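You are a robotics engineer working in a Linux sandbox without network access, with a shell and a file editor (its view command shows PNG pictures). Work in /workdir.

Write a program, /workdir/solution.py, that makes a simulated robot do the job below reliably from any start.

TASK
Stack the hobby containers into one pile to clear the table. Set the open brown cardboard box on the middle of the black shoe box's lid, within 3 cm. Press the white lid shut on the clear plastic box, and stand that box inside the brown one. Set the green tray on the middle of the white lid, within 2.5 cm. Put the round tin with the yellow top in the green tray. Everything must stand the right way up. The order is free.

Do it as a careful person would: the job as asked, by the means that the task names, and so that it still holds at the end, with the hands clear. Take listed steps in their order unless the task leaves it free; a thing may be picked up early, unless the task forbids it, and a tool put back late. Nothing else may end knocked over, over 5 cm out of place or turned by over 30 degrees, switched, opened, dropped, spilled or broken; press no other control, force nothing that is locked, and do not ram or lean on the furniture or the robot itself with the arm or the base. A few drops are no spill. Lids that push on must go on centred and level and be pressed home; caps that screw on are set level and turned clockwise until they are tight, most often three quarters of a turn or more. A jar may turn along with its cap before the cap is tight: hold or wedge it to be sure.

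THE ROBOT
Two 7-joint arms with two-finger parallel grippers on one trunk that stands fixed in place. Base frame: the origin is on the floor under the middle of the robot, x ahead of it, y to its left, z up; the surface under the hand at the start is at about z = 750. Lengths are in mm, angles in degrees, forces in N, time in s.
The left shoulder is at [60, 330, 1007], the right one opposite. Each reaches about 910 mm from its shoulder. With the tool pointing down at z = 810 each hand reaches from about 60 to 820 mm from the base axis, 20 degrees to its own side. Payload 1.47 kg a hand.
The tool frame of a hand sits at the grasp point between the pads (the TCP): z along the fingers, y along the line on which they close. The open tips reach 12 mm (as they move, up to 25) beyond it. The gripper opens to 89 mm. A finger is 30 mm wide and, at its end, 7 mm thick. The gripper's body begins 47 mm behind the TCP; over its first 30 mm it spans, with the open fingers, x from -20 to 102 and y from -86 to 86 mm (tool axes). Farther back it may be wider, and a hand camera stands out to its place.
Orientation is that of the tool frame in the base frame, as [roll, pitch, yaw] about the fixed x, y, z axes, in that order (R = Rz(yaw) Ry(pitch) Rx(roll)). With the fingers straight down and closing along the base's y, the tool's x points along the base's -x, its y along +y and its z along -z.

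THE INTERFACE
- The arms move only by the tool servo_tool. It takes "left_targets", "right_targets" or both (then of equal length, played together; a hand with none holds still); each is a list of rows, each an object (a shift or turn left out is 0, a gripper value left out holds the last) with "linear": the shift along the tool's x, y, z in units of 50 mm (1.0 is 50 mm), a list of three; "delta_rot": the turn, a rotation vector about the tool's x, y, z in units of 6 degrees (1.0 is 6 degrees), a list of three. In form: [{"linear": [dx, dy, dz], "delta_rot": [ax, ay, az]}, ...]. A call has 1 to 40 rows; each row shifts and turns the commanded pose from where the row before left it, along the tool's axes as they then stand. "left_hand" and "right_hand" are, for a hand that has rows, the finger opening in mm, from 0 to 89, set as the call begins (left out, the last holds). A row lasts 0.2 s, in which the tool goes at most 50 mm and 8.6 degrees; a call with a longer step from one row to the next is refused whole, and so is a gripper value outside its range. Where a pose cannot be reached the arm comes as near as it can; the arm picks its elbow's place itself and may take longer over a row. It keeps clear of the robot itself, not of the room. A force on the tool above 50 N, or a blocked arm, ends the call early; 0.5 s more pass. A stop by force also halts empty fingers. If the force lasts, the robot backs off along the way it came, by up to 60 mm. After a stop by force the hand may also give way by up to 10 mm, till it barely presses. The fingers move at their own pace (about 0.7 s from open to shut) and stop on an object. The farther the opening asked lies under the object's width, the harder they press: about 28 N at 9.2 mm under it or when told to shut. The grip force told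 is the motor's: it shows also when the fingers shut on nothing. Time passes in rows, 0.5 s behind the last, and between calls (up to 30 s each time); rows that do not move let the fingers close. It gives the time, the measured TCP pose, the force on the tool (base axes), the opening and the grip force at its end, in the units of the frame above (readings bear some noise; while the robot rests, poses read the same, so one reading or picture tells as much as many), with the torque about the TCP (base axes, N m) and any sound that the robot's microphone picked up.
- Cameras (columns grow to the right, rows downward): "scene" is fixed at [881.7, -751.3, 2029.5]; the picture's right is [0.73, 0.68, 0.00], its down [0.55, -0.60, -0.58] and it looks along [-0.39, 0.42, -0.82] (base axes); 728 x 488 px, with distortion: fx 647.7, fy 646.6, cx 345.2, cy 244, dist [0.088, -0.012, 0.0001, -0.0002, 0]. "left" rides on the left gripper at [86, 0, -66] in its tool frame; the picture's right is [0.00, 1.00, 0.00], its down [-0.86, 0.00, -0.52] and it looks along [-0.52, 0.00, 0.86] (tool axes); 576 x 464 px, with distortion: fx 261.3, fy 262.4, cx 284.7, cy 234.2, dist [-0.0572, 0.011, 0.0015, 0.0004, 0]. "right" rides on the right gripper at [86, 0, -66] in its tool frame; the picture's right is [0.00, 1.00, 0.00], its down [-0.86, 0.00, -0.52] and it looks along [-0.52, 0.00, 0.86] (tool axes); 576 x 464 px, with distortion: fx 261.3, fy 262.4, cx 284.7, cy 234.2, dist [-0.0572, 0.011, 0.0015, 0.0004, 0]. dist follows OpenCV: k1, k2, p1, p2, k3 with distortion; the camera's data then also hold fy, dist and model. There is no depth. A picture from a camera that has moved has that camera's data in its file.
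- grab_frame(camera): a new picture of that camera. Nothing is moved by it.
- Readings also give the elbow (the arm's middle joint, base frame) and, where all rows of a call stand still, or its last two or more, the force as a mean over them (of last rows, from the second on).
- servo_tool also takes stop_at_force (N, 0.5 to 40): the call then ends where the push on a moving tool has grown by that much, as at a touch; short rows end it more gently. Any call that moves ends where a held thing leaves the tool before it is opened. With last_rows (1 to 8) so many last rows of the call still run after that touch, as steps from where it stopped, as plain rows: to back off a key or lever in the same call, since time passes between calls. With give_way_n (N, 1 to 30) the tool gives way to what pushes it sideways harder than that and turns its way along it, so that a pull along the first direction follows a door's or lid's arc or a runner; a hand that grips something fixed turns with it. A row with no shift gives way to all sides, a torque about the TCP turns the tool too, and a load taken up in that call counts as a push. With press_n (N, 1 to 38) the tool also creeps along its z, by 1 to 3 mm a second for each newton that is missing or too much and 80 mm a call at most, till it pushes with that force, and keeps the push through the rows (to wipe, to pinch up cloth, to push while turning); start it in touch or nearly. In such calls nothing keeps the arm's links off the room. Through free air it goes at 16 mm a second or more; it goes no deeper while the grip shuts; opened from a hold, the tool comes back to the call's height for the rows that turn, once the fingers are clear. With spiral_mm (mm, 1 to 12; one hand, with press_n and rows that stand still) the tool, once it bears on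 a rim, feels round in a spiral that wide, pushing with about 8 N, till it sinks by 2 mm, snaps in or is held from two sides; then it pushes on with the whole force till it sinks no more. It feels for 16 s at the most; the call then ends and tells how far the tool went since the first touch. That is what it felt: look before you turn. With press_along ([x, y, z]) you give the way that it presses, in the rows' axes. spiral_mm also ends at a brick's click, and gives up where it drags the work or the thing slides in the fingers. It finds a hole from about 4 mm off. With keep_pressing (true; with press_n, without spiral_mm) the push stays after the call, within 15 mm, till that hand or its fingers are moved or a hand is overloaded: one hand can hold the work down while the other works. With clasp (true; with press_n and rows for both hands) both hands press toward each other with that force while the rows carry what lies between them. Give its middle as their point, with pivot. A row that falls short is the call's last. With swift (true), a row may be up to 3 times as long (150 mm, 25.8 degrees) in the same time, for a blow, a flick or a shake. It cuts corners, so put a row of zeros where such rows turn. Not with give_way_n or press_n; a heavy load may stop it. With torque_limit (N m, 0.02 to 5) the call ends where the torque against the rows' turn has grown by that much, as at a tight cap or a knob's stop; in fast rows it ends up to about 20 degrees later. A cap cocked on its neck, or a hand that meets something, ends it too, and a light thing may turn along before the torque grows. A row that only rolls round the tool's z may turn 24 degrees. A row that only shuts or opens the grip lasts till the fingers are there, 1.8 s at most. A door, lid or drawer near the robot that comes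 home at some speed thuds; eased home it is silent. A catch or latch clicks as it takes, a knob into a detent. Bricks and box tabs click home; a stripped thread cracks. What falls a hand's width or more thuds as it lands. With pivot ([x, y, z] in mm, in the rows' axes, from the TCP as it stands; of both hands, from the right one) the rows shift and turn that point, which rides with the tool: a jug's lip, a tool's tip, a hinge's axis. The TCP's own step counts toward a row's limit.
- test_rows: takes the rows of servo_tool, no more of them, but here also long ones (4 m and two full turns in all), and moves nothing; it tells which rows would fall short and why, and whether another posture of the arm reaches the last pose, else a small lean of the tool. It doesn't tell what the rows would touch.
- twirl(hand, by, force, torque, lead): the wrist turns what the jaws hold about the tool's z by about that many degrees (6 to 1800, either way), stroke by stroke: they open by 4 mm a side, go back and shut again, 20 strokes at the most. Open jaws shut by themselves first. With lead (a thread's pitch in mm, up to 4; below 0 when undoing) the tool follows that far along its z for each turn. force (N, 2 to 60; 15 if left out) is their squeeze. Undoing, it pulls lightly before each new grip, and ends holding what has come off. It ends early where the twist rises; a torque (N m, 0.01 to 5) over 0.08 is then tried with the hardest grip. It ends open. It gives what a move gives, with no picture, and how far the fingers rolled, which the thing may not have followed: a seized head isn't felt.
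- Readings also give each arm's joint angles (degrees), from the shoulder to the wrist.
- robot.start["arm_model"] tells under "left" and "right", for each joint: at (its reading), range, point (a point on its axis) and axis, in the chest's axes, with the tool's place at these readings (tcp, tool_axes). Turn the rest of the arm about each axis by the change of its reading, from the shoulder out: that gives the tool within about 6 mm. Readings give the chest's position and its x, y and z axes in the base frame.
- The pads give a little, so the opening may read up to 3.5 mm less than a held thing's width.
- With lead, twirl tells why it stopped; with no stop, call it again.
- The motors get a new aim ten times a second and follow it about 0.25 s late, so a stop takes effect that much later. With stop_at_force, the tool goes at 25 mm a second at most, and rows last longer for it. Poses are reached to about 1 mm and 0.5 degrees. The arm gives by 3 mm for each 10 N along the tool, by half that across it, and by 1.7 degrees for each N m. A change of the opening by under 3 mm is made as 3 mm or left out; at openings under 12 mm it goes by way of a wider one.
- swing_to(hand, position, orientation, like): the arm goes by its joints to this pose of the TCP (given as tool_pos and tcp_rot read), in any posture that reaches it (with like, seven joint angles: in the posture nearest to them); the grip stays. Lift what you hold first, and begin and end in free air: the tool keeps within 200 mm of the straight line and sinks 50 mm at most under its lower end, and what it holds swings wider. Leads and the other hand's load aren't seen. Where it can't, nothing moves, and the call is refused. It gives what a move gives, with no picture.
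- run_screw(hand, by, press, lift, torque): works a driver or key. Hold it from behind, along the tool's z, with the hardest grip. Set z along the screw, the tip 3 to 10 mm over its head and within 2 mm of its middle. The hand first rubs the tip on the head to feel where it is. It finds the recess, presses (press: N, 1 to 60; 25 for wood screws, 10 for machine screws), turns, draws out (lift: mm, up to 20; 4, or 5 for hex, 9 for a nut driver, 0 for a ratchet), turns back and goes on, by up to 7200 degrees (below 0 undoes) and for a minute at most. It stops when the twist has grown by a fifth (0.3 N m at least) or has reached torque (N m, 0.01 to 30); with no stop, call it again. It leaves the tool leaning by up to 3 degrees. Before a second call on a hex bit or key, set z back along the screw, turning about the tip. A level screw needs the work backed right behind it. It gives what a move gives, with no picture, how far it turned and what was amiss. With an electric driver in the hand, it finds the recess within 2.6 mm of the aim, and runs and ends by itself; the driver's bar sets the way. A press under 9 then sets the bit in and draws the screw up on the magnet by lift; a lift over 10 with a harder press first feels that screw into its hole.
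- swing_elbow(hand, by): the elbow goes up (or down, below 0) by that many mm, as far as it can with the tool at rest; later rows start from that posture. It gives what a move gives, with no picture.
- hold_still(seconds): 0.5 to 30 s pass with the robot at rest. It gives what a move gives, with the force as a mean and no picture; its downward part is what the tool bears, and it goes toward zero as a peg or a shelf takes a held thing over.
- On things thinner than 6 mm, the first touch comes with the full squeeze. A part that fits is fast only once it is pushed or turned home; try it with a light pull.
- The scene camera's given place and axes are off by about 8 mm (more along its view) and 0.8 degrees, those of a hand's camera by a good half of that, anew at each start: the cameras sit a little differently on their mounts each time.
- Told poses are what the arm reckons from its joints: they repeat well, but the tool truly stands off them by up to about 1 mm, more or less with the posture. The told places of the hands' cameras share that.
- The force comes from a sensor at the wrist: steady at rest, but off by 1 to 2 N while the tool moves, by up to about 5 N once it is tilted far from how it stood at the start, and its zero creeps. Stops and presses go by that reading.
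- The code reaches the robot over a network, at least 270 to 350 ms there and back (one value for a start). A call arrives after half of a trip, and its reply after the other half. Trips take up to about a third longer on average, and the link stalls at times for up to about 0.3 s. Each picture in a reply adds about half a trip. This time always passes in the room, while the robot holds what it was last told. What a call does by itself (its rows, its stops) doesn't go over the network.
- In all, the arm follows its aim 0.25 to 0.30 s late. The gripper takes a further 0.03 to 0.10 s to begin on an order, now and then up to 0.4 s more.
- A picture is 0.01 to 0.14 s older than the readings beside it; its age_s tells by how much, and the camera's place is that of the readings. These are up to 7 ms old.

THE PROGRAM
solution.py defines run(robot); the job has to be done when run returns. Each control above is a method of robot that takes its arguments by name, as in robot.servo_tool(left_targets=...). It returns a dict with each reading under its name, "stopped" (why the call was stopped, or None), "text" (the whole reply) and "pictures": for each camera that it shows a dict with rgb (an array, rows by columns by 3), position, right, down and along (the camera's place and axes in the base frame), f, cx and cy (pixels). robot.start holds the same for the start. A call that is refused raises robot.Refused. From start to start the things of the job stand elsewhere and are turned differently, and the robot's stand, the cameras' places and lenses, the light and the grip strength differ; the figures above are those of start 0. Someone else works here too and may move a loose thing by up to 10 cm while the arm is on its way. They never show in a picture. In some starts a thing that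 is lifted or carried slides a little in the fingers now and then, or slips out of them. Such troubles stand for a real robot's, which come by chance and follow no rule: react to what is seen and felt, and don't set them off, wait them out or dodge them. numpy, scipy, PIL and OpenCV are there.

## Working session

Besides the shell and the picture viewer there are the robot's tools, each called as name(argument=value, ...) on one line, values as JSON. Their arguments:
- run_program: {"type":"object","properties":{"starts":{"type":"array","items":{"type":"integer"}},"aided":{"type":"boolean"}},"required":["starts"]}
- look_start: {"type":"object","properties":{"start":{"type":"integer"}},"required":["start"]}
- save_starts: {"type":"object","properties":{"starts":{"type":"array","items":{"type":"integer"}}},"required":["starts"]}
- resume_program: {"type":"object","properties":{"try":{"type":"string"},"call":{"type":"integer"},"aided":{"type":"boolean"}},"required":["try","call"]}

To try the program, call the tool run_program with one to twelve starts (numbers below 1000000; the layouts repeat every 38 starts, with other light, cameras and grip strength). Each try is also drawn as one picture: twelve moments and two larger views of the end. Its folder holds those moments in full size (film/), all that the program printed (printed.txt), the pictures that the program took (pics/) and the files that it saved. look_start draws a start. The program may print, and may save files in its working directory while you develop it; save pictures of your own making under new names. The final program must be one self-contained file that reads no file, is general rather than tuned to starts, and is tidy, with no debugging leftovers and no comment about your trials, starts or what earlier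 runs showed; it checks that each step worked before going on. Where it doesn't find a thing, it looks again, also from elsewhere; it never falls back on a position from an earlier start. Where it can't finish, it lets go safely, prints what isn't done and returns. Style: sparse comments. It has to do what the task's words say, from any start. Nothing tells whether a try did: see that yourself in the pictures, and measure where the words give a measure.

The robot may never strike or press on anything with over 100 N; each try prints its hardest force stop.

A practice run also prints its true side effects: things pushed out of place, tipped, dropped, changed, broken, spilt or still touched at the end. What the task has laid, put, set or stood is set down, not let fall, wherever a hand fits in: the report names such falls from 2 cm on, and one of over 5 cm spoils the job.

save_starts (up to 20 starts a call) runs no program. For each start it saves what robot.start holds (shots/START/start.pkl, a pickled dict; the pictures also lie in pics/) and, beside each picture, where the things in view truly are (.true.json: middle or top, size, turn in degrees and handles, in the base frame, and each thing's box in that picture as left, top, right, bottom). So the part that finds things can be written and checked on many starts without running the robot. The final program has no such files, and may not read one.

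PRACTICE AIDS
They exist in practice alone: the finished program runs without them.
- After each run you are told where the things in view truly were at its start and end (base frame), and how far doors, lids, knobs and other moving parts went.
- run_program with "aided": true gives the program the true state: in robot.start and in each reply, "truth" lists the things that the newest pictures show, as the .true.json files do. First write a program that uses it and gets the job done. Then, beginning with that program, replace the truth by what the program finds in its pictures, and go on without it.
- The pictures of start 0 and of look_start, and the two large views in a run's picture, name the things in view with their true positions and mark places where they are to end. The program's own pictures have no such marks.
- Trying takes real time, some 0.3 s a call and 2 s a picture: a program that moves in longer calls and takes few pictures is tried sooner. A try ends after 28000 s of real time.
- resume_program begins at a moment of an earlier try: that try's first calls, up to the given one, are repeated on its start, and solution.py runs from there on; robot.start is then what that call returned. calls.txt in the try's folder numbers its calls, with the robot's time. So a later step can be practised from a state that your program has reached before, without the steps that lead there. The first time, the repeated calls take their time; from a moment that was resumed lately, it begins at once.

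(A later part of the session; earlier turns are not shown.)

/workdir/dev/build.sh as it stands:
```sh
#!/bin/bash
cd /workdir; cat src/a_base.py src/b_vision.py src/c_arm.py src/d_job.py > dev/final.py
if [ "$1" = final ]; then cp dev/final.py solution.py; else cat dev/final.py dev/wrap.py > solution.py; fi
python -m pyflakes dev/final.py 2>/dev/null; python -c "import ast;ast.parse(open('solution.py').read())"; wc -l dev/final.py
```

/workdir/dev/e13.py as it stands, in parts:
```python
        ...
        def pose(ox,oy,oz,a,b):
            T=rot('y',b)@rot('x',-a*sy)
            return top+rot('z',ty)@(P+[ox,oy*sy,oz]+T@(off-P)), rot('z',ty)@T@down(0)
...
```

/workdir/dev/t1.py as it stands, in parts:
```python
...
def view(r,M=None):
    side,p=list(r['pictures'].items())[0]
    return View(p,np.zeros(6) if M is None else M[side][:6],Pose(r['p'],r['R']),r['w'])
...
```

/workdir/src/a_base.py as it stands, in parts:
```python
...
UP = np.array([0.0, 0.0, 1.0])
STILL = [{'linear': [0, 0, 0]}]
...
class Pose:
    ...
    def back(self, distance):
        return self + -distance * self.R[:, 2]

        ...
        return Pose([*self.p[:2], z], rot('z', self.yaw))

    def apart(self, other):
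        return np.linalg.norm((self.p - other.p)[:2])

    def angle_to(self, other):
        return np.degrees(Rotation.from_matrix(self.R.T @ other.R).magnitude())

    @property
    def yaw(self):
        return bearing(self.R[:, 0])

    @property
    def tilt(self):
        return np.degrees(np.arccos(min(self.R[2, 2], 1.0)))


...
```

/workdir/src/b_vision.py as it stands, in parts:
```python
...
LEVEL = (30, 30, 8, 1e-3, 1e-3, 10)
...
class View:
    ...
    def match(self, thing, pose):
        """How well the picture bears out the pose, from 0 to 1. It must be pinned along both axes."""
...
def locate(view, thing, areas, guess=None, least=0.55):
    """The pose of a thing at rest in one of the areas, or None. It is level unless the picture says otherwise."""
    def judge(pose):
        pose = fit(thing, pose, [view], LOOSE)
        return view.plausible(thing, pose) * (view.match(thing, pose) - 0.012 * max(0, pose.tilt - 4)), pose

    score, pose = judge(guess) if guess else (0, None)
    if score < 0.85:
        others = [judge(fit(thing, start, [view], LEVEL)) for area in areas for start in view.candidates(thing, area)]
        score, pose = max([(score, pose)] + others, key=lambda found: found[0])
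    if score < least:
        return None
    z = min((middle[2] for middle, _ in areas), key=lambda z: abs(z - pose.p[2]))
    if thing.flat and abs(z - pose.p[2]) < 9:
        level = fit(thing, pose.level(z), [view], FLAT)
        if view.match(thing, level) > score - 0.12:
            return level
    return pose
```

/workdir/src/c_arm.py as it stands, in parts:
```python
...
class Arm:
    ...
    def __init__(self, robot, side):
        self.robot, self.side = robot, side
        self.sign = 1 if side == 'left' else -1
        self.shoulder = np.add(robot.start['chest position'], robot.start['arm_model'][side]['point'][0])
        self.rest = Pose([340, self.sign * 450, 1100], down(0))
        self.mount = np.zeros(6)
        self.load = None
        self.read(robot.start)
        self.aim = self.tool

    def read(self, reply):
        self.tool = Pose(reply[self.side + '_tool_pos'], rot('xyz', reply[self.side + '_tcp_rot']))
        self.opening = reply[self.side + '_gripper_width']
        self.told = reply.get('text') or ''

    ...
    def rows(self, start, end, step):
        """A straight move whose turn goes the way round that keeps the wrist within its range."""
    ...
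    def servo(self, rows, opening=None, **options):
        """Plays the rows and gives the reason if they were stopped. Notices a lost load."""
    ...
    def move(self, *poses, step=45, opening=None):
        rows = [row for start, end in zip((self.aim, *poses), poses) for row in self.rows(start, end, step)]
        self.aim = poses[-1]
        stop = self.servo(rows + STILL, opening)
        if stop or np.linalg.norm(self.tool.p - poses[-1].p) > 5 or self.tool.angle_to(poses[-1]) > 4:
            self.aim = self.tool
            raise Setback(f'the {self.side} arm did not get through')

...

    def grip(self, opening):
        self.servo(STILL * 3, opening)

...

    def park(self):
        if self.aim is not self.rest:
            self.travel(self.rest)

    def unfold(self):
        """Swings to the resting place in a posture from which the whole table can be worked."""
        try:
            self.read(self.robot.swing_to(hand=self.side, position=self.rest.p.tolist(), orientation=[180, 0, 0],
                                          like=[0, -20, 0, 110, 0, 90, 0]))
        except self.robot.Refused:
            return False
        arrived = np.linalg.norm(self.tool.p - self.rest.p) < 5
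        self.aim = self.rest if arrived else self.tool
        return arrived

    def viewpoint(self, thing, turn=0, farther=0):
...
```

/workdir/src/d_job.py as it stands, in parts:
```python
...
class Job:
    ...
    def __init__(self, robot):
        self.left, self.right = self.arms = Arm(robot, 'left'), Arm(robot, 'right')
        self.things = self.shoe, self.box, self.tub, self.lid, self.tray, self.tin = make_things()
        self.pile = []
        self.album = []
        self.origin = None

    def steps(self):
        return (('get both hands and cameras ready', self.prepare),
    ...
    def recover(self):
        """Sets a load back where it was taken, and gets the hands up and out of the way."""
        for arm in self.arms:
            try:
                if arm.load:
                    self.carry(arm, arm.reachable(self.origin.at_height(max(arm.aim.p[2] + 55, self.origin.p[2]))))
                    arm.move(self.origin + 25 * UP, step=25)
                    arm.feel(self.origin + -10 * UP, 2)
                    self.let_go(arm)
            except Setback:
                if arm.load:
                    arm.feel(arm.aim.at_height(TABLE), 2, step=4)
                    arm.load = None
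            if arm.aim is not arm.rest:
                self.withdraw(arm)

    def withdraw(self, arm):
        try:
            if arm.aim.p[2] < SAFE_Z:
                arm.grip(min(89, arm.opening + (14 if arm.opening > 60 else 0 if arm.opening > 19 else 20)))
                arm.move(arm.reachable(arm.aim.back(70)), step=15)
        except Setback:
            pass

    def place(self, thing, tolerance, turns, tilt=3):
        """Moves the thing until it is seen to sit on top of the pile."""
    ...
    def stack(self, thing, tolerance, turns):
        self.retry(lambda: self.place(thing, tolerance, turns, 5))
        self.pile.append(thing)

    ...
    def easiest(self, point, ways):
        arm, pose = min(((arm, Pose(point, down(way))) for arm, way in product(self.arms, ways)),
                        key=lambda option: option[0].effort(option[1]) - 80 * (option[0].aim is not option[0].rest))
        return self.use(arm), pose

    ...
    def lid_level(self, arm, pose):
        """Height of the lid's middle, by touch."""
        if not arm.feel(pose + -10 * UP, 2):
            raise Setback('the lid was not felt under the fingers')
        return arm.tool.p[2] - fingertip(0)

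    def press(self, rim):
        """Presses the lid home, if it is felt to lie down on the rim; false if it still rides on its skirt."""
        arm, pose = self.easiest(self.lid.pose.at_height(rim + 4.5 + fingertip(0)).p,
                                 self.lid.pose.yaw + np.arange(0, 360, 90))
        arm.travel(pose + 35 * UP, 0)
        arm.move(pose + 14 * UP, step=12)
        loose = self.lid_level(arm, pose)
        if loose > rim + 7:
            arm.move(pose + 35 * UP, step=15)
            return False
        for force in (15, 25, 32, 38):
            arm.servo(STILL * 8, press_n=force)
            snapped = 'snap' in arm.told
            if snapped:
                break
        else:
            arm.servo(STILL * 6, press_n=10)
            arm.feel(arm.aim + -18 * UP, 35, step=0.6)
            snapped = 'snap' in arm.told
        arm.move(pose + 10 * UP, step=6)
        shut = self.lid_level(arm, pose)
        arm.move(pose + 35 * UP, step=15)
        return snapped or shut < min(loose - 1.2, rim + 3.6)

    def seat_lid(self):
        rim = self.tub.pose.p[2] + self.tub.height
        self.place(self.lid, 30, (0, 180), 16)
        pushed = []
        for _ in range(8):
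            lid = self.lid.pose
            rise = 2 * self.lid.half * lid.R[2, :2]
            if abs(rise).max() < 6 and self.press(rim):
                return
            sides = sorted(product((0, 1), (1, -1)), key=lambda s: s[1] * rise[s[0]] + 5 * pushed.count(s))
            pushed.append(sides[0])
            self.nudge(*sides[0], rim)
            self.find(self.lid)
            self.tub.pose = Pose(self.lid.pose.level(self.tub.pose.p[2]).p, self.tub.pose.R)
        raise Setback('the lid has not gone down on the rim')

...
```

View /workdir/dev/m.png

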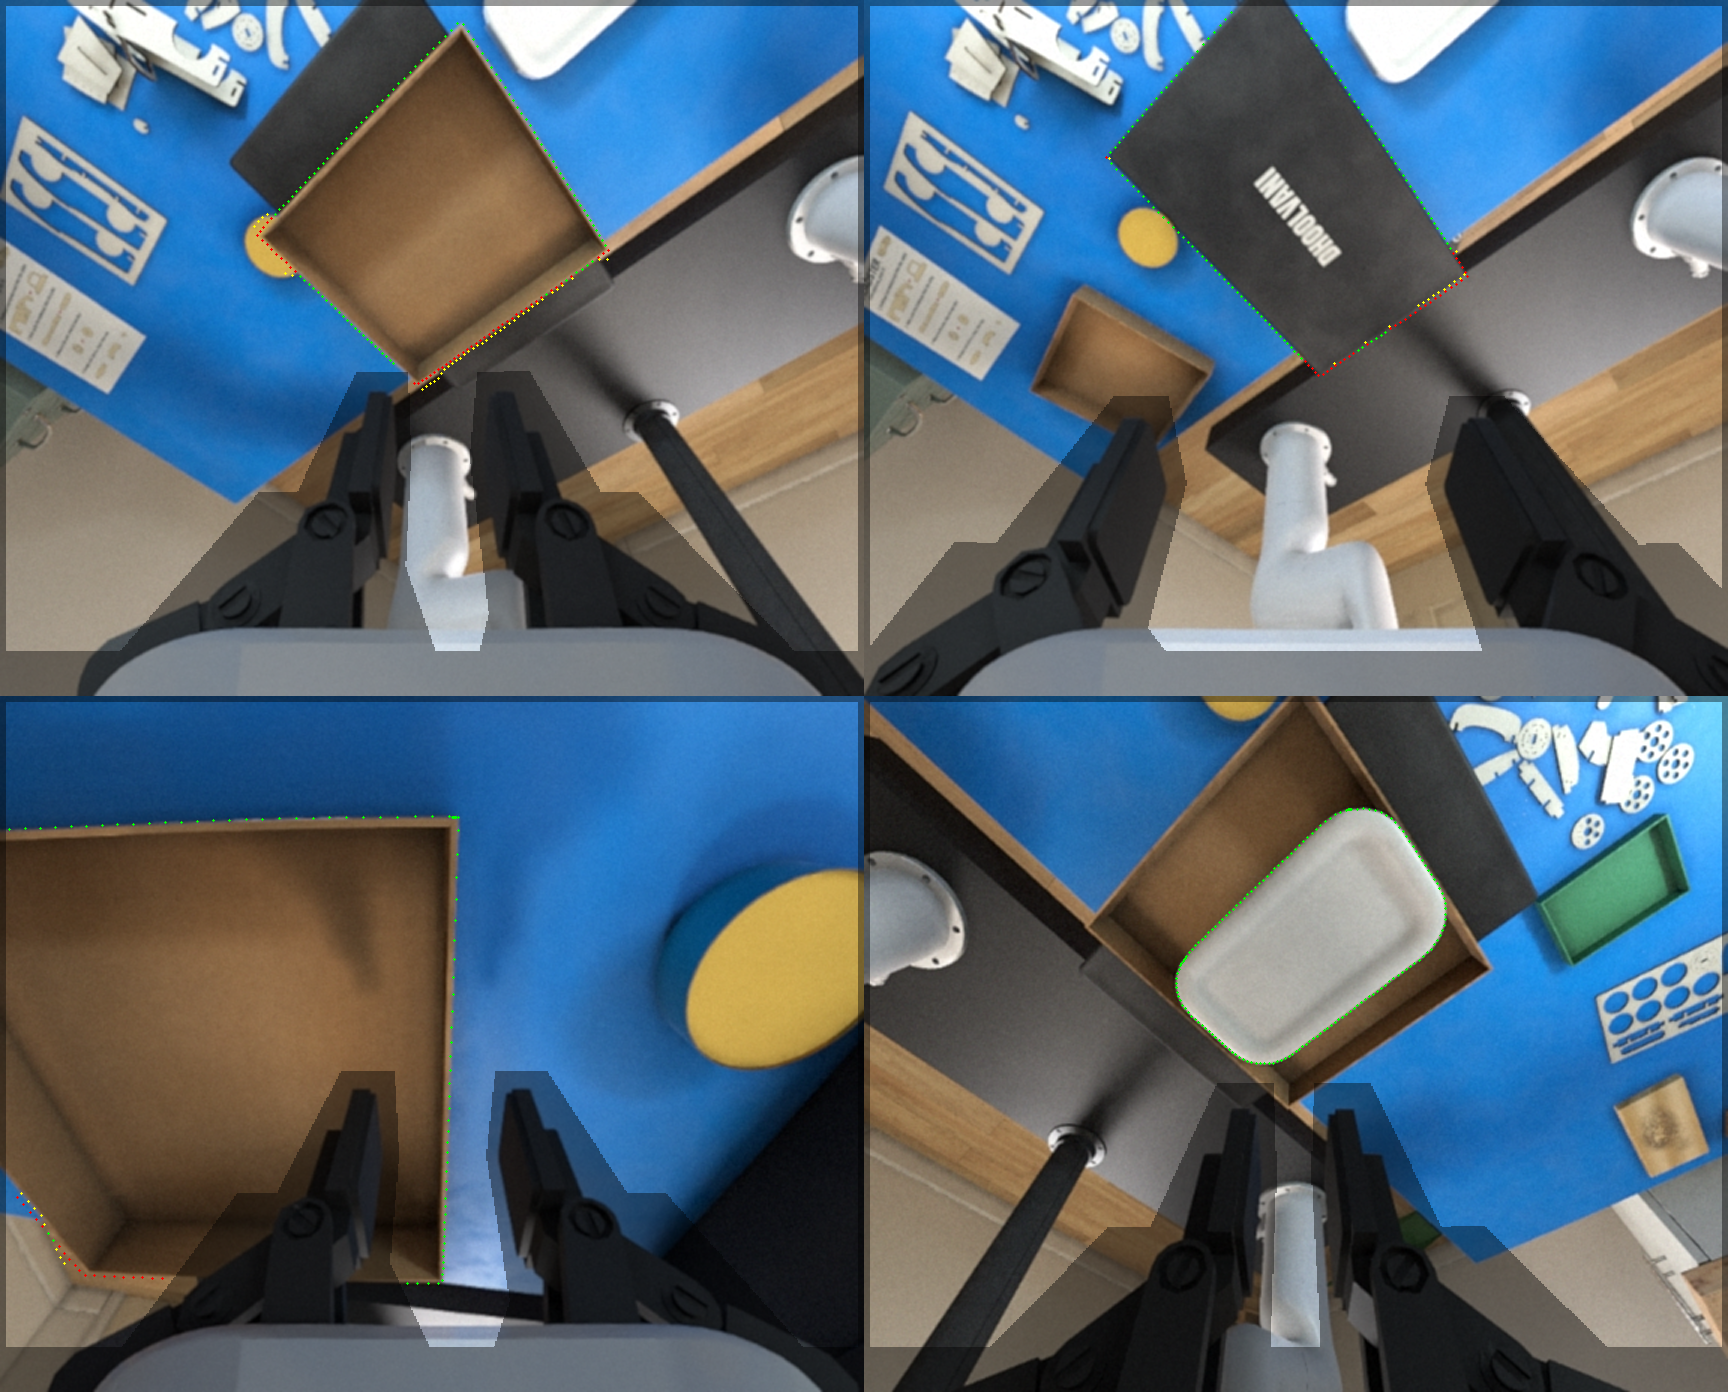

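```bash
cd /workdir && python - <<'E'
import re
def sub(f,a,b):
    s=open(f).read(); assert s.count(a)==1,(f,a,s.count(a)); open(f,'w').write(s.replace(a,b))
sub('src/b_vision.py',"        if view.match(thing, level) > score - 0.12:","        if view.match(thing, level) > (0.5 if pose.tilt < 5 else score - 0.12):")
sub('src/c_arm.py','''    def park(self):
        if self.aim is not self.rest:
''','''    @property
    def parked(self):
        return np.linalg.norm(self.aim.p - self.rest.p) < 5

    def park(self):
        if not self.parked:
''')
sub('src/c_arm.py','''        arrived = np.linalg.norm(self.tool.p - self.rest.p) < 5
        self.aim = self.rest if arrived else self.tool
        return arrived
''','''        self.aim = self.tool
        return self.parked
''')
sub('src/c_arm.py','''    def grip(self, opening):''','''    def press(self, force):
        """Presses along the fingers; true if something snaps."""
        self.servo(STILL * 8, press_n=force)
        return 'snap' in self.told

    def ease_off(self):
        """Ends a press. The arm has given under it, so the commanded pose is known again only in free air."""
        self.servo(self.rows(self.aim, self.aim.back(30), 6) + STILL * 2)
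        self.aim = self.tool

    def grip(self, opening):''')
sub('src/d_job.py',"            if arm.aim is not arm.rest:\n                self.withdraw(arm)","            self.withdraw(arm)")
sub('src/d_job.py',"- 80 * (option[0].aim is not option[0].rest))","+ 80 * option[0].parked)")
s=open('src/d_job.py').read()
a=s.index("        for force in (15, 25, 32, 38):"); b=s.index("    def seat_lid")
s=s[:a]+'''        self.shut = any(arm.press(force) for force in (20, 30, 38))
        arm.ease_off()
        arm.move(pose + 12 * UP, step=6)
        self.shut |= self.lid_level(arm, pose) < min(loose - 1.2, rim + 3.6)
        arm.move(pose + 35 * UP, step=15)
        return self.shut

'''+s[b:]
s=s.replace("        self.origin = None\n","        self.origin = None\n        self.shut = False\n")
s=s.replace('''        rim = self.tub.pose.p[2] + self.tub.height
        self.place(''','''        if self.shut:
            return
        rim = self.tub.pose.p[2] + self.tub.height
        self.place(''')
s=s.replace("self.place(thing, tolerance, turns, 5))","self.place(thing, tolerance, turns, 6))")
open('src/d_job.py','w').write(s)
E
dev/build.sh
cat > dev/sum.sh <<'E'
#!/bin/bash
# summary of a run: dev/sum.sh 021
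cd /workdir
for d in $(ls -d runs/$1_* | sort -V); do echo "== $d $(tail -1 $d/log.txt | cut -c1-7)"; grep -E "SAY|CRASH|LEVEL|NUDGE|Error" $d/log.txt | cut -c1-140 | tr -s ' ' | tr '\n' '|'; echo; done
E
chmod +x dev/sum.sh
```

```text
911 dev/final.py
```

run_program(starts=[0,1,2,3], aided=true)

```text
start 0: the program ran to its end; ended at 347 s after 178 calls; force stops 0; side effects: none; picture: runs/021_start0/film.png
truly, at the start (base frame, mm): kit box middle [369.0, 424.0, 768.0], turned 103.0 degrees; box lid middle [390.0, 50.0, 852.0], turned 0.0 degrees; lidded parts box middle [393.0, -473.0, 780.0], turned -141.0 degrees; kit box top [369.0, 424.0, 751.0], turned 103.0 degrees; parts tray middle [649.0, -155.0, 758.0], turned 0.0 degrees; lid middle [460.0, -180.0, 763.0], turned -90.0 degrees; tin of beeswax middle [478.0, 223.0, 762.0], turned -74.0 degrees; parts tray top [649.0, -155.0, 751.0], turned 0.0 degrees; shoe box middle [390.0, 50.0, 808.0], turned 0.0 degrees; plywood sheet middle [675.0, -335.0, 751.0], turned -8.0 degrees; hub disc middle [716.0, -305.0, 751.0], turned -8.0 degrees; front bumper middle [593.0, 27.0, 751.0], turned -12.0 degrees; spoked wheel middle [654.0, -82.0, 751.0], turned 6.0 degrees; side panel middle [685.0, 140.0, 807.0], turned 18.0 degrees; rear bumper middle [617.0, 60.0, 751.0], turned -49.0 degrees; hub disc middle [636.0, 83.0, 751.0], turned -25.0 degrees
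truly, at the end (base frame, mm): kit box middle [387.0, 51.0, 887.0], turned 0.0 degrees; box lid middle [390.0, 50.0, 851.0], turned 0.0 degrees; lidded parts box middle [396.0, 59.0, 902.0], turned -1.0 degrees; parts tray middle [396.0, 59.0, 947.0], turned -1.0 degrees; lid middle [396.0, 59.0, 931.0], turned -1.0 degrees; tin of beeswax middle [395.0, 58.0, 953.0], turned 103.0 degrees; parts tray top [396.0, 59.0, 940.0], turned -1.0 degrees; display base middle [605.0, -555.0, 756.0], turned -90.0 degrees
Trying again: the brown box has been moved.
Trying again: the clear box slipped out.
The pile is complete.

start 1: the program ran to its end; ended at 304 s after 158 calls; force stops 0; side effects: none; picture: runs/021_start1/film.png
truly, at the start (base frame, mm): kit box middle [398.0, 286.0, 768.0], turned -22.0 degrees; box lid middle [440.0, 0.0, 852.0], turned 0.0 degrees; lidded parts box middle [365.0, -487.0, 780.0], turned -36.0 degrees; kit box top [398.0, 286.0, 751.0], turned -22.0 degrees; parts tray middle [764.0, -228.0, 758.0], turned 0.0 degrees; lid middle [510.0, -230.0, 763.0], turned -90.0 degrees; tin of beeswax middle [593.0, 167.0, 762.0], turned 99.0 degrees; parts tray top [764.0, -228.0, 751.0], turned 0.0 degrees; shoe box middle [440.0, 0.0, 808.0], turned 0.0 degrees; front bumper middle [643.0, -23.0, 751.0], turned -12.0 degrees; side panel middle [735.0, 90.0, 807.0], turned 18.0 degrees; rear bumper middle [667.0, 10.0, 751.0], turned -49.0 degrees; hub disc middle [686.0, 33.0, 751.0], turned -25.0 degrees; windscreen frame middle [735.0, 119.0, 789.0], turned 108.0 degrees; dashboard middle [716.0, 41.0, 751.0], turned -109.0 degrees; hub disc middle [694.0, -28.0, 751.0], turned -132.0 degrees
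truly, at the end (base frame, mm): kit box middle [440.0, 9.0, 887.0], turned -89.0 degrees; box lid middle [440.0, 0.0, 851.0], turned 0.0 degrees; lidded parts box middle [433.0, 7.0, 901.0], turned 0.0 degrees; parts tray middle [432.0, 6.0, 947.0], turned 0.0 degrees; lid middle [433.0, 7.0, 930.0], turned 180.0 degrees; tin of beeswax middle [432.0, 4.0, 953.0], turned -54.0 degrees; parts tray top [432.0, 6.0, 940.0], turned 0.0 degrees
Trying again: the brown box has been moved.
Trying again: the left arm did not get through.
The pile is complete.

start 2: the program ran to its end; ended at 499 s after 252 calls; force stops 0; side effects: none; picture: runs/021_start2/film.png
truly, at the start (base frame, mm): kit box middle [410.0, 462.0, 768.0], turned -9.0 degrees; box lid middle [440.0, 100.0, 852.0], turned 0.0 degrees; lidded parts box middle [475.0, -411.0, 780.0], turned 120.0 degrees; kit box top [410.0, 462.0, 751.0], turned -9.0 degrees; parts tray middle [744.0, -150.0, 758.0], turned 0.0 degrees; lid middle [510.0, -130.0, 763.0], turned -90.0 degrees; tin of beeswax middle [588.0, 288.0, 762.0], turned -167.0 degrees; parts tray top [744.0, -150.0, 751.0], turned 0.0 degrees; shoe box middle [440.0, 100.0, 808.0], turned 0.0 degrees; front bumper middle [643.0, 77.0, 751.0], turned -12.0 degrees; rear bumper middle [667.0, 110.0, 751.0], turned -49.0 degrees; side panel middle [735.0, 190.0, 807.0], turned 18.0 degrees; hub disc middle [686.0, 133.0, 751.0], turned -25.0 degrees; axle bar middle [683.0, 30.0, 751.0], turned -80.0 degrees; hub disc middle [694.0, 72.0, 751.0], turned -132.0 degrees; dashboard middle [716.0, 141.0, 751.0], turned -109.0 degrees
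truly, at the end (base frame, mm): kit box middle [450.0, 108.0, 887.0], turned -89.0 degrees; box lid middle [440.0, 100.0, 851.0], turned 0.0 degrees; lidded parts box middle [459.0, 118.0, 901.0], turned -176.0 degrees; parts tray middle [459.0, 117.0, 947.0], turned 4.0 degrees; lid middle [459.0, 118.0, 930.0], turned 4.0 degrees; tin of beeswax middle [458.0, 115.0, 953.0], turned 119.0 degrees; parts tray top [459.0, 117.0, 940.0], turned 4.0 degrees
Trying again: the lid has not gone down on the rim.
Trying again: the round tin slipped out.
Trying again: the round tin has been moved.
The pile is complete.

start 3: the program ran to its end; ended at 290 s after 137 calls; force stops 0; side effects: none; picture: runs/021_start3/film.png
truly, at the start (base frame, mm): kit box middle [332.0, 478.0, 768.0], turned 73.0 degrees; box lid middle [390.0, 50.0, 852.0], turned 0.0 degrees; lidded parts box middle [424.0, -516.0, 780.0], turned -44.0 degrees; kit box top [332.0, 478.0, 751.0], turned 73.0 degrees; parts tray middle [654.0, -208.0, 758.0], turned 0.0 degrees; lid middle [460.0, -180.0, 763.0], turned -90.0 degrees; tin of beeswax middle [499.0, 236.0, 762.0], turned 71.0 degrees; parts tray top [654.0, -208.0, 751.0], turned 0.0 degrees; shoe box middle [390.0, 50.0, 808.0], turned 0.0 degrees; front bumper middle [593.0, 27.0, 751.0], turned -12.0 degrees; rear bumper middle [617.0, 60.0, 751.0], turned -49.0 degrees; side panel middle [685.0, 140.0, 807.0], turned 18.0 degrees; hub disc middle [636.0, 83.0, 751.0], turned -25.0 degrees; plywood sheet middle [675.0, -335.0, 751.0], turned -8.0 degrees; hub disc middle [644.0, 22.0, 751.0], turned -132.0 degrees; windscreen frame middle [685.0, 168.0, 789.0], turned 108.0 degrees
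truly, at the end (base frame, mm): kit box middle [393.0, 48.0, 888.0], turned 90.0 degrees; box lid middle [390.0, 50.0, 852.0], turned 0.0 degrees; lidded parts box middle [394.0, 48.0, 902.0], turned 0.0 degrees; kit box top [393.0, 48.0, 871.0], turned 90.0 degrees; parts tray middle [655.0, -208.0, 758.0], turned 0.0 degrees; lid middle [556.0, -193.0, 767.0], turned -111.0 degrees; tin of beeswax middle [499.0, 236.0, 762.0], turned 71.0 degrees; parts tray top [655.0, -208.0, 751.0], turned 0.0 degrees; display base middle [605.0, -555.0, 756.0], turned -90.0 degrees
Trying again: the white lid slipped out.
Trying again: the lid was not felt under the finger.
Trying again: the lid was not felt under the finger.
Trying again: the lid was not felt under the finger.
Trying again: the lid was not felt under the finger.
Trying again: the lid was not felt under the finger.
Stopped: the lid was not felt under the finger. Not done: press the white lid shut; set the green tray on the lid; put the tin in the tray.
```

```bash
cd /workdir && dev/sum.sh 021
```

```text
== runs/021_start0  346.6 
 70.0 SAY Trying again: the brown box has been moved.| 134.9 SAY Trying again: the clear box slipped out.| 227.7 NUDGE (0, -1)| 240.8 NUDGE (1, -1)| 249.8 LEVEL 4.5| 261.0 LEVEL 2.6| 343.1 SAY The pile is complete.|
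== runs/021_start1  303.5 
 69.8 SAY Trying again: the brown box has been moved.| 108.5 SAY Trying again: the left arm did not get through.| 197.8 NUDGE (0, -1)| 206.9 LEVEL 4.2| 218.1 LEVEL 2.4| 299.7 SAY The pile is complete.|
== runs/021_start2  499.2 
 244.9 NUDGE (0, -1)| 258.2 NUDGE (0, -1)| 271.6 NUDGE (1, 1)| 284.8 NUDGE (0, -1)| 298.4 NUDGE (1, 1)| 311.5 NUDGE (1, -1)| 324.4 NUDGE (1, -1)| 333.4 LEVEL 9.7| 344.5 NUDGE (1, -1)| 346.9 SAY Trying again: the lid has not gone down on the rim.| 359.6 NUDGE (0, -1)| 369.1 LEVEL 4.2| 380.6 LEVEL 2.3| 445.4 SAY Trying again: the round tin slipped out.| 457.1 SAY Trying again: the round tin has been moved.| 495.9 SAY The pile is complete.|
== runs/021_start3  290.1 
 164.0 SAY Trying again: the white lid slipped out.| 184.9 SAY Trying again: the lid was not felt under the finger.| 208.4 SAY Trying again: the lid was not felt under the finger.| 231.7 SAY Trying again: the lid was not felt under the finger.| 254.8 SAY Trying again: the lid was not felt under the finger.| 278.2 SAY Trying again: the lid was not felt under the finger.| 281.8 SAY Stopped: the lid was not felt under the finger. Not done: press the white lid shut; set the green tray on the lid; put the tin in|
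```

```bash
cd /workdir && cat > dev/lg.sh <<'E'
#!/bin/bash
# dev/lg.sh run_start t0 t1 [s]   (s: hide servo lines)
awk -v a=$2 -v b=$3 '$1+0>=a && $1+0<=b' /workdir/runs/$1/log.txt | { if [ -n "$4" ]; then grep -vE "^ *[0-9.]+     [lr] "; else cat; fi; } | sed -E "s/\(.*hand\): the force on the tool changed.*/TOUCH/; s/'(left|right)_hand'/h/; s/stop_at_force/saf/" | tr -s ' ' | cut -c1-170
E
chmod +x dev/lg.sh; dev/lg.sh 021_start1 84 125; echo; dev/lg.sh 021_start3 150 210
```

```text
 84.0 l 2 [365.4, 229.3, 826.9] [179.9, 0.0, -21.4] F [-0.1, 0.0, 0.0] w 40.3 
 87.0 l 11 {'saf': 3} [365.8, 229.0, 786.1] [179.9, 0.0, -21.4] F [-0.2, -0.2, 0.2] w 40.3 
 88.9 l 3 {h: 0.0} [365.6, 229.0, 786.1] [179.9, 0.0, -21.4] F [-0.14, -0.1, 0.16] w 1.9 
 88.9 TRACK 19 pick brown box 0.78 [386.2, 336.4, 750.1] y158.4 t0.7 ERR [0.8, 0.7, 0.1] -0.6 (true t0)
 91.0 l 4 [365.7, 228.9, 798.0] [179.8, 0.0, -21.4] F [0.1, -0.1, -0.6] w 1.9 
 93.4 l 8 [365.6, 229.3, 951.4] [179.9, 0.0, -21.4] F [0.1, -0.2, -0.5] w 1.9 
 96.3 l 10 [332.2, -22.1, 952.2] [179.4, 0.4, -89.9] F [-0.1, 0.0, -0.4] w 1.9 
 96.3 TRACK 20 put brown box 0.76 [444.2, -6.0, 932.3] y89.9 t9.2 ERR [6.8, 2.5, 17.1] -0.1 (true t1)
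 96.3 TRACK 20 put black shoe box 0.68 [441.9, 2.9, 750.0] y1.0 t0.0 ERR [1.9, 2.9, -0.0] 1.0 (true t0)
 98.7 l 5 [335.0, -15.1, 932.0] [171.6, -2.0, -88.5] F [-1.1, -0.5, 2.8] w 2.9 
 102.2 l 17 {'saf': 2} [335.5, -15.4, 910.1] [172.2, -1.9, -88.4] F [-1.2, -0.5, 3.1] w 4.3 row 14 TOUCH
 103.8 l 3 {h: 30.0} [334.5, -15.4, 908.4] [170.7, -2.5, -88.3] F [-0.22, -0.16, 0.56] w 30.0 
 105.6 l 5 [343.6, -13.0, 964.3] [170.7, -2.5, -88.3] F [0.0, -0.1, 0.0] w 30.0 
 105.6 LETGO
 108.5 l 10 [448.4, 5.7, 1151.4] [178.4, 0.9, -40.7] F [0.0, -0.2, 0.1] w 30.0 
 108.5 SAY Trying again: the left arm did not get through.
 109.7 l 2 [441.7, 2.7, 1156.5] [-179.9, 0.1, -40.7] F [-0.2, -0.1, 0.1] w 30.0 
 109.7 SEE 21 inspect brown box 0.82 [440.1, 6.6, 870.0] y90.7 t0.0 ERR [1.4, 1.1, -0.0] -0.3 (true t0)
 113.9 l 12 [339.7, 450.1, 1099.9] [-180.0, -0.1, 0.0] F [0.1, -0.2, 0.2] w 30.0 
 116.1 r 7 [366.3, -487.5, 972.2] [179.8, 0.0, -27.5] F [-0.2, 0.0, 0.1] w 88.8 
 116.1 SEE 22 inspect clear box 0.99 [365.7, -486.9, 750.0] y143.9 t0.0 ERR [0.6, 0.5, 0.5] -0.1 (true t0)
 116.1 PLAN clear box right [0.0, -37.2, 34.0] head -36.1 tilt 6.0
 118.8 r 7 {h: 34.0} [397.9, -443.2, 944.0] [174.0, -0.1, -36.4] F [-0.2, -0.1, 0.1] w 33.6 
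 118.8 SEE 23 confirm clear box 0.97 [366.0, -486.7, 750.0] y143.8 t0.0 ERR [0.6, 0.8, 0.5] -0.2 (true t0)
 121.2 r 5 [392.0, -451.8, 853.0] [174.0, -0.1, -36.3] F [-0.2, -0.1, 0.2] w 33.6 
 121.2 SEE 24 confirm clear box 0.96 [365.6, -486.4, 750.0] y143.8 t0.0 ERR [0.1, 0.8, 0.5] -0.2 (true t0)
 122.9 r 2 [392.1, -451.6, 853.2] [174.0, -0.1, -36.3] F [-0.1, 0.0, 0.1] w 33.6 

 152.0 r 6 [502.2, -183.1, 813.1] [-179.5, -3.4, 90.4] F [0.5, 0.2, -0.4] w 25.8 
 152.0 SEE 27 confirm white lid 0.98 [459.5, -179.5, 755.2] y-89.9 t3.5 ERR [0.0, -0.4, 0.7] 0.1 (true t3)
 154.0 r 3 [502.6, -182.6, 802.9] [-179.5, -3.4, 90.3] F [0.1, -0.1, -0.1] w 25.8 
 156.4 r 8 {'saf': 2} [503.4, -181.7, 792.7] [-179.5, -3.4, 90.3] F [0.1, -0.1, 0.3] w 25.8 row 8 TOUCH
 158.9 r 4 {'press_n': 3, h: 0.0} [503.7, -181.6, 792.6] [-179.4, -3.4, 90.4] F [-0.62, -0.37, 3.66] w 12.2 
 158.9 TRACK 28 pick white lid 0.93 [461.1, -180.0, 756.2] y-89.3 t3.2 ERR [-0.5, 0.2, 0.6] 0.7 (true t4)
 161.1 r 4 [503.1, -182.0, 803.6] [-179.5, -3.4, 90.3] F [0.1, 0.5, -0.8] w 12.2 
 164.0 r 10 [502.1, -181.3, 1014.3] [-179.5, -3.4, 90.3] F [0.5, -0.1, -0.6] w 0.0 row 10 (right hand): the held thing left the tool; the commanded ['heard: thud']
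 164.0 SAY Trying again: the white lid slipped out.
 165.6 r 3 {h: 20.0} [502.1, -181.2, 1014.2] [-179.5, -3.4, 90.4] F [0.39, -0.22, -0.56] w 20.1 
 167.7 r 6 [502.6, -185.2, 1084.3] [-179.5, -3.4, 90.4] F [0.6, -0.3, -0.5] w 20.1 
 171.0 r 12 [461.0, -179.5, 940.3] [-180.0, 0.0, 20.5] F [0.3, -0.3, -0.1] w 20.1 
 171.0 SEE 29 inspect white lid 0.77 [554.0, -193.6, 762.9] y69.6 t3.9 ERR [1.1, -1.1, 4.4] 0.6 (true t169)
 171.0 PLAN white lid right [0.0, 42.5, 38.0] head 249.5 tilt 0.0
 177.4 r 22 {h: 26.0} [528.3, -180.1, 969.7] [176.3, -1.2, -110.5] F [0.1, -0.2, 0.0] w 25.8 
 177.4 SEE 30 confirm white lid 0.93 [556.0, -192.7, 759.9] y69.4 t7.4 ERR [-0.2, -1.2, 1.3] 0.4 (true t169)
 180.2 r 7 [508.8, -174.5, 811.9] [-172.6, 0.6, -110.5] F [0.2, -0.4, -0.5] w 25.8 
 180.2 SEE 31 confirm white lid 0.95 [557.1, -191.9, 760.8] y69.4 t10.6 ERR [-1.5, -0.9, 2.2] 0.4 (true t169)
 182.4 r 3 [509.9, -172.9, 798.6] [-169.3, -0.5, -110.5] F [0.6, 0.0, -0.3] w 25.8 
 184.9 r 8 {'saf': 2} [512.8, -175.0, 783.8] [-169.3, -0.5, -110.6] F [0.3, 0.1, -0.2] w 25.8 
 184.9 SAY Trying again: the lid was not felt under the finger.
 186.4 r 3 {h: 25.8} [512.8, -174.9, 783.9] [-169.3, -0.5, -110.6] F [0.13, 0.15, -0.21] w 25.8 
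 188.5 r 6 [501.1, -169.9, 852.4] [-169.3, -0.5, -110.6] F [0.5, -0.3, -0.5] w 25.8 
 194.2 r 24 [557.0, -191.6, 944.6] [-180.0, -0.2, 15.5] F [0.2, -0.3, -0.1] w 25.8 
 194.2 SEE 32 inspect white lid 0.84 [556.3, -192.3, 761.2] y69.7 t10.7 ERR [-0.8, -1.6, 2.5] 0.7 (true t169)
 194.2 PLAN white lid right [0.0, 42.5, 38.0] head 249.8 tilt 0.0
 200.4 r 22 {h: 26.0} [481.5, -161.9, 954.8] [-169.4, -0.7, -110.3] F [0.2, -0.1, -0.4] w 25.8 
 200.4 SEE 33 confirm white lid 0.91 [554.8, -192.3, 766.0] y69.7 t0.8 ERR [-0.1, -1.4, 7.5] 0.7 (true t169)
 203.5 r 6 [514.2, -178.0, 823.9] [179.9, 0.7, -110.2] F [0.3, -0.2, -0.5] w 25.8 
 203.5 SEE 34 confirm white lid 0.96 [557.0, -191.7, 760.9] y69.2 t9.8 ERR [-1.6, -1.0, 2.2] 0.2 (true t169)
 205.7 r 4 [510.6, -172.9, 799.6] [-170.2, -0.5, -110.5] F [0.1, -0.4, -0.3] w 25.8 
 208.4 r 9 {'saf': 2} [513.3, -174.3, 784.2] [-170.3, -0.5, -110.5] F [0.4, -0.3, -0.1] w 25.8 
 208.4 SAY Trying again: the lid was not felt under the finger.
 209.9 r 3 {h: 25.8} [513.2, -174.3, 784.3] [-170.3, -0.5, -110.5] F [0.38, -0.01, -0.25] w 25.8 
```

```bash
cd /workdir && dev/lg.sh 021_start2 185 385 s
```

```text
 187.4 SEE 35 inspect clear box 0.99 [436.5, 105.7, 871.5] y-178.4 t0.0 ERR [-0.5, -0.7, -0.0] 0.6 (true t0)
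 187.4 SEE 22 overviews white lid 1.00 [509.8, -129.7, 756.0] y90.4 t1.7 ERR [-0.1, -0.2, 1.5] 0.4 (true t3)
 191.2 SEE 36 inspect white lid 1.00 [509.9, -129.4, 754.6] y90.2 t3.5 ERR [-0.1, -0.0, 0.1] 0.2 (true t3)
 191.2 PLAN white lid left [0.0, 42.5, 38.0] head -89.8 tilt 0.0
 199.4 SEE 37 confirm white lid 1.00 [509.8, -131.5, 754.5] y-90.4 t3.6 ERR [2.1, -0.2, -0.0] -0.4 (true t3)
 202.0 SEE 38 confirm white lid 0.97 [509.8, -131.2, 755.2] y-90.1 t3.3 ERR [1.7, -0.3, 0.7] -0.1 (true t3)
 209.0 TRACK 39 pick white lid 0.91 [507.4, -131.5, 755.5] y-90.8 t3.6 ERR [2.0, 0.3, -0.0] -0.8 (true t3)
 217.5 TRACK 40 put white lid 0.85 [431.3, 111.5, 974.0] y-2.4 t4.5 ERR [1.9, 1.8, -0.6] -4.4 (true t0)
 217.5 TRACK 40 put clear box 0.00 NONE
 227.3 LETGO
 234.1 SEE 41 inspect white lid 0.94 [431.4, 107.2, 930.0] y4.6 t5.5 ERR [0.8, -0.3, -0.6] -0.4 (true t7)
 244.9 NUDGE (0, -1)
 247.4 SEE 42 inspect white lid 1.00 [444.4, 108.1, 930.2] y5.0 t5.7 ERR [0.7, -0.5, -0.4] -0.0 (true t7)
 258.2 NUDGE (0, -1)
 260.6 SEE 43 inspect white lid 1.00 [456.9, 109.2, 930.1] y5.5 t5.8 ERR [0.2, -0.3, -0.4] 0.5 (true t7)
 271.6 NUDGE (1, 1)
 274.1 SEE 44 inspect white lid 0.94 [459.2, 96.3, 930.2] y5.8 t5.6 ERR [0.5, -0.2, -0.3] -0.2 (true t7)
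 284.8 NUDGE (0, -1)
 287.4 SEE 45 inspect white lid 1.00 [472.0, 97.2, 930.1] y5.7 t5.6 ERR [0.2, -0.4, -0.5] -0.3 (true t7)
 298.4 NUDGE (1, 1)
 300.6 SEE 46 inspect white lid 0.99 [471.8, 85.0, 927.5] y4.0 t3.1 ERR [1.4, -0.4, -0.0] -0.0 (true t4)
 311.5 NUDGE (1, -1)
 313.7 SEE 47 inspect white lid 0.98 [471.0, 97.3, 927.8] y3.9 t3.2 ERR [1.6, -0.1, 0.3] -0.1 (true t4)
 324.4 NUDGE (1, -1)
 327.0 SEE 48 inspect white lid 0.95 [470.4, 109.6, 928.1] y3.9 t3.1 ERR [2.2, 0.1, 0.6] -0.1 (true t5)
 333.4 LEVEL 9.7
 344.5 NUDGE (1, -1)
 346.9 SEE 49 inspect white lid 0.99 [467.8, 121.1, 927.6] y4.3 t4.2 ERR [0.3, -0.2, 0.1] 0.3 (true t5)
 346.9 SAY Trying again: the lid has not gone down on the rim.
 348.8 SEE 50 inspect white lid 0.99 [467.9, 120.8, 927.1] y4.3 t4.2 ERR [0.3, -0.5, -0.4] 0.3 (true t5)
 359.6 NUDGE (0, -1)
 362.1 SEE 51 inspect white lid 1.00 [459.3, 118.6, 923.3] y3.9 t2.1 ERR [0.4, -0.7, -0.2] -0.1 (true t0)
 369.1 LEVEL 4.2
 380.6 LEVEL 2.3
 384.6 SEE 52 inspect white lid 1.00 [458.9, 118.2, 921.3] y3.9 t2.2 ERR [0.1, -0.0, -0.2] -0.1 (true t0)
 384.6 SEE 22 overviews green tray 0.97 [742.4, -149.5, 750.0] y0.6 t0.0 ERR [-1.6, 0.5, -0.0] 0.6 (true t0)
```

```bash
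cd /workdir && python dev/ov.py dev/m.png runs/021_start2/s040_put.pkl:lid runs/021_start1/s020_put.pkl:box runs/021_start3/s031_confirm.pkl:lid:LOOSE runs/021_start3/s029_inspect.pkl:lid:LOOSE
```

```text
runs/021_start2/s040_put.pkl lid [430.  110.  974.5] 2.0 0.0 0.67
runs/021_start1/s020_put.pkl box [439.   0. 915.] -90.0 0.0 0.0
runs/021_start3/s031_confirm.pkl lid [ 557.1 -191.9  760.9] -110.7 10.3 0.95
runs/021_start3/s029_inspect.pkl lid [ 554.  -193.6  762.9] -110.4 3.9 0.77
```

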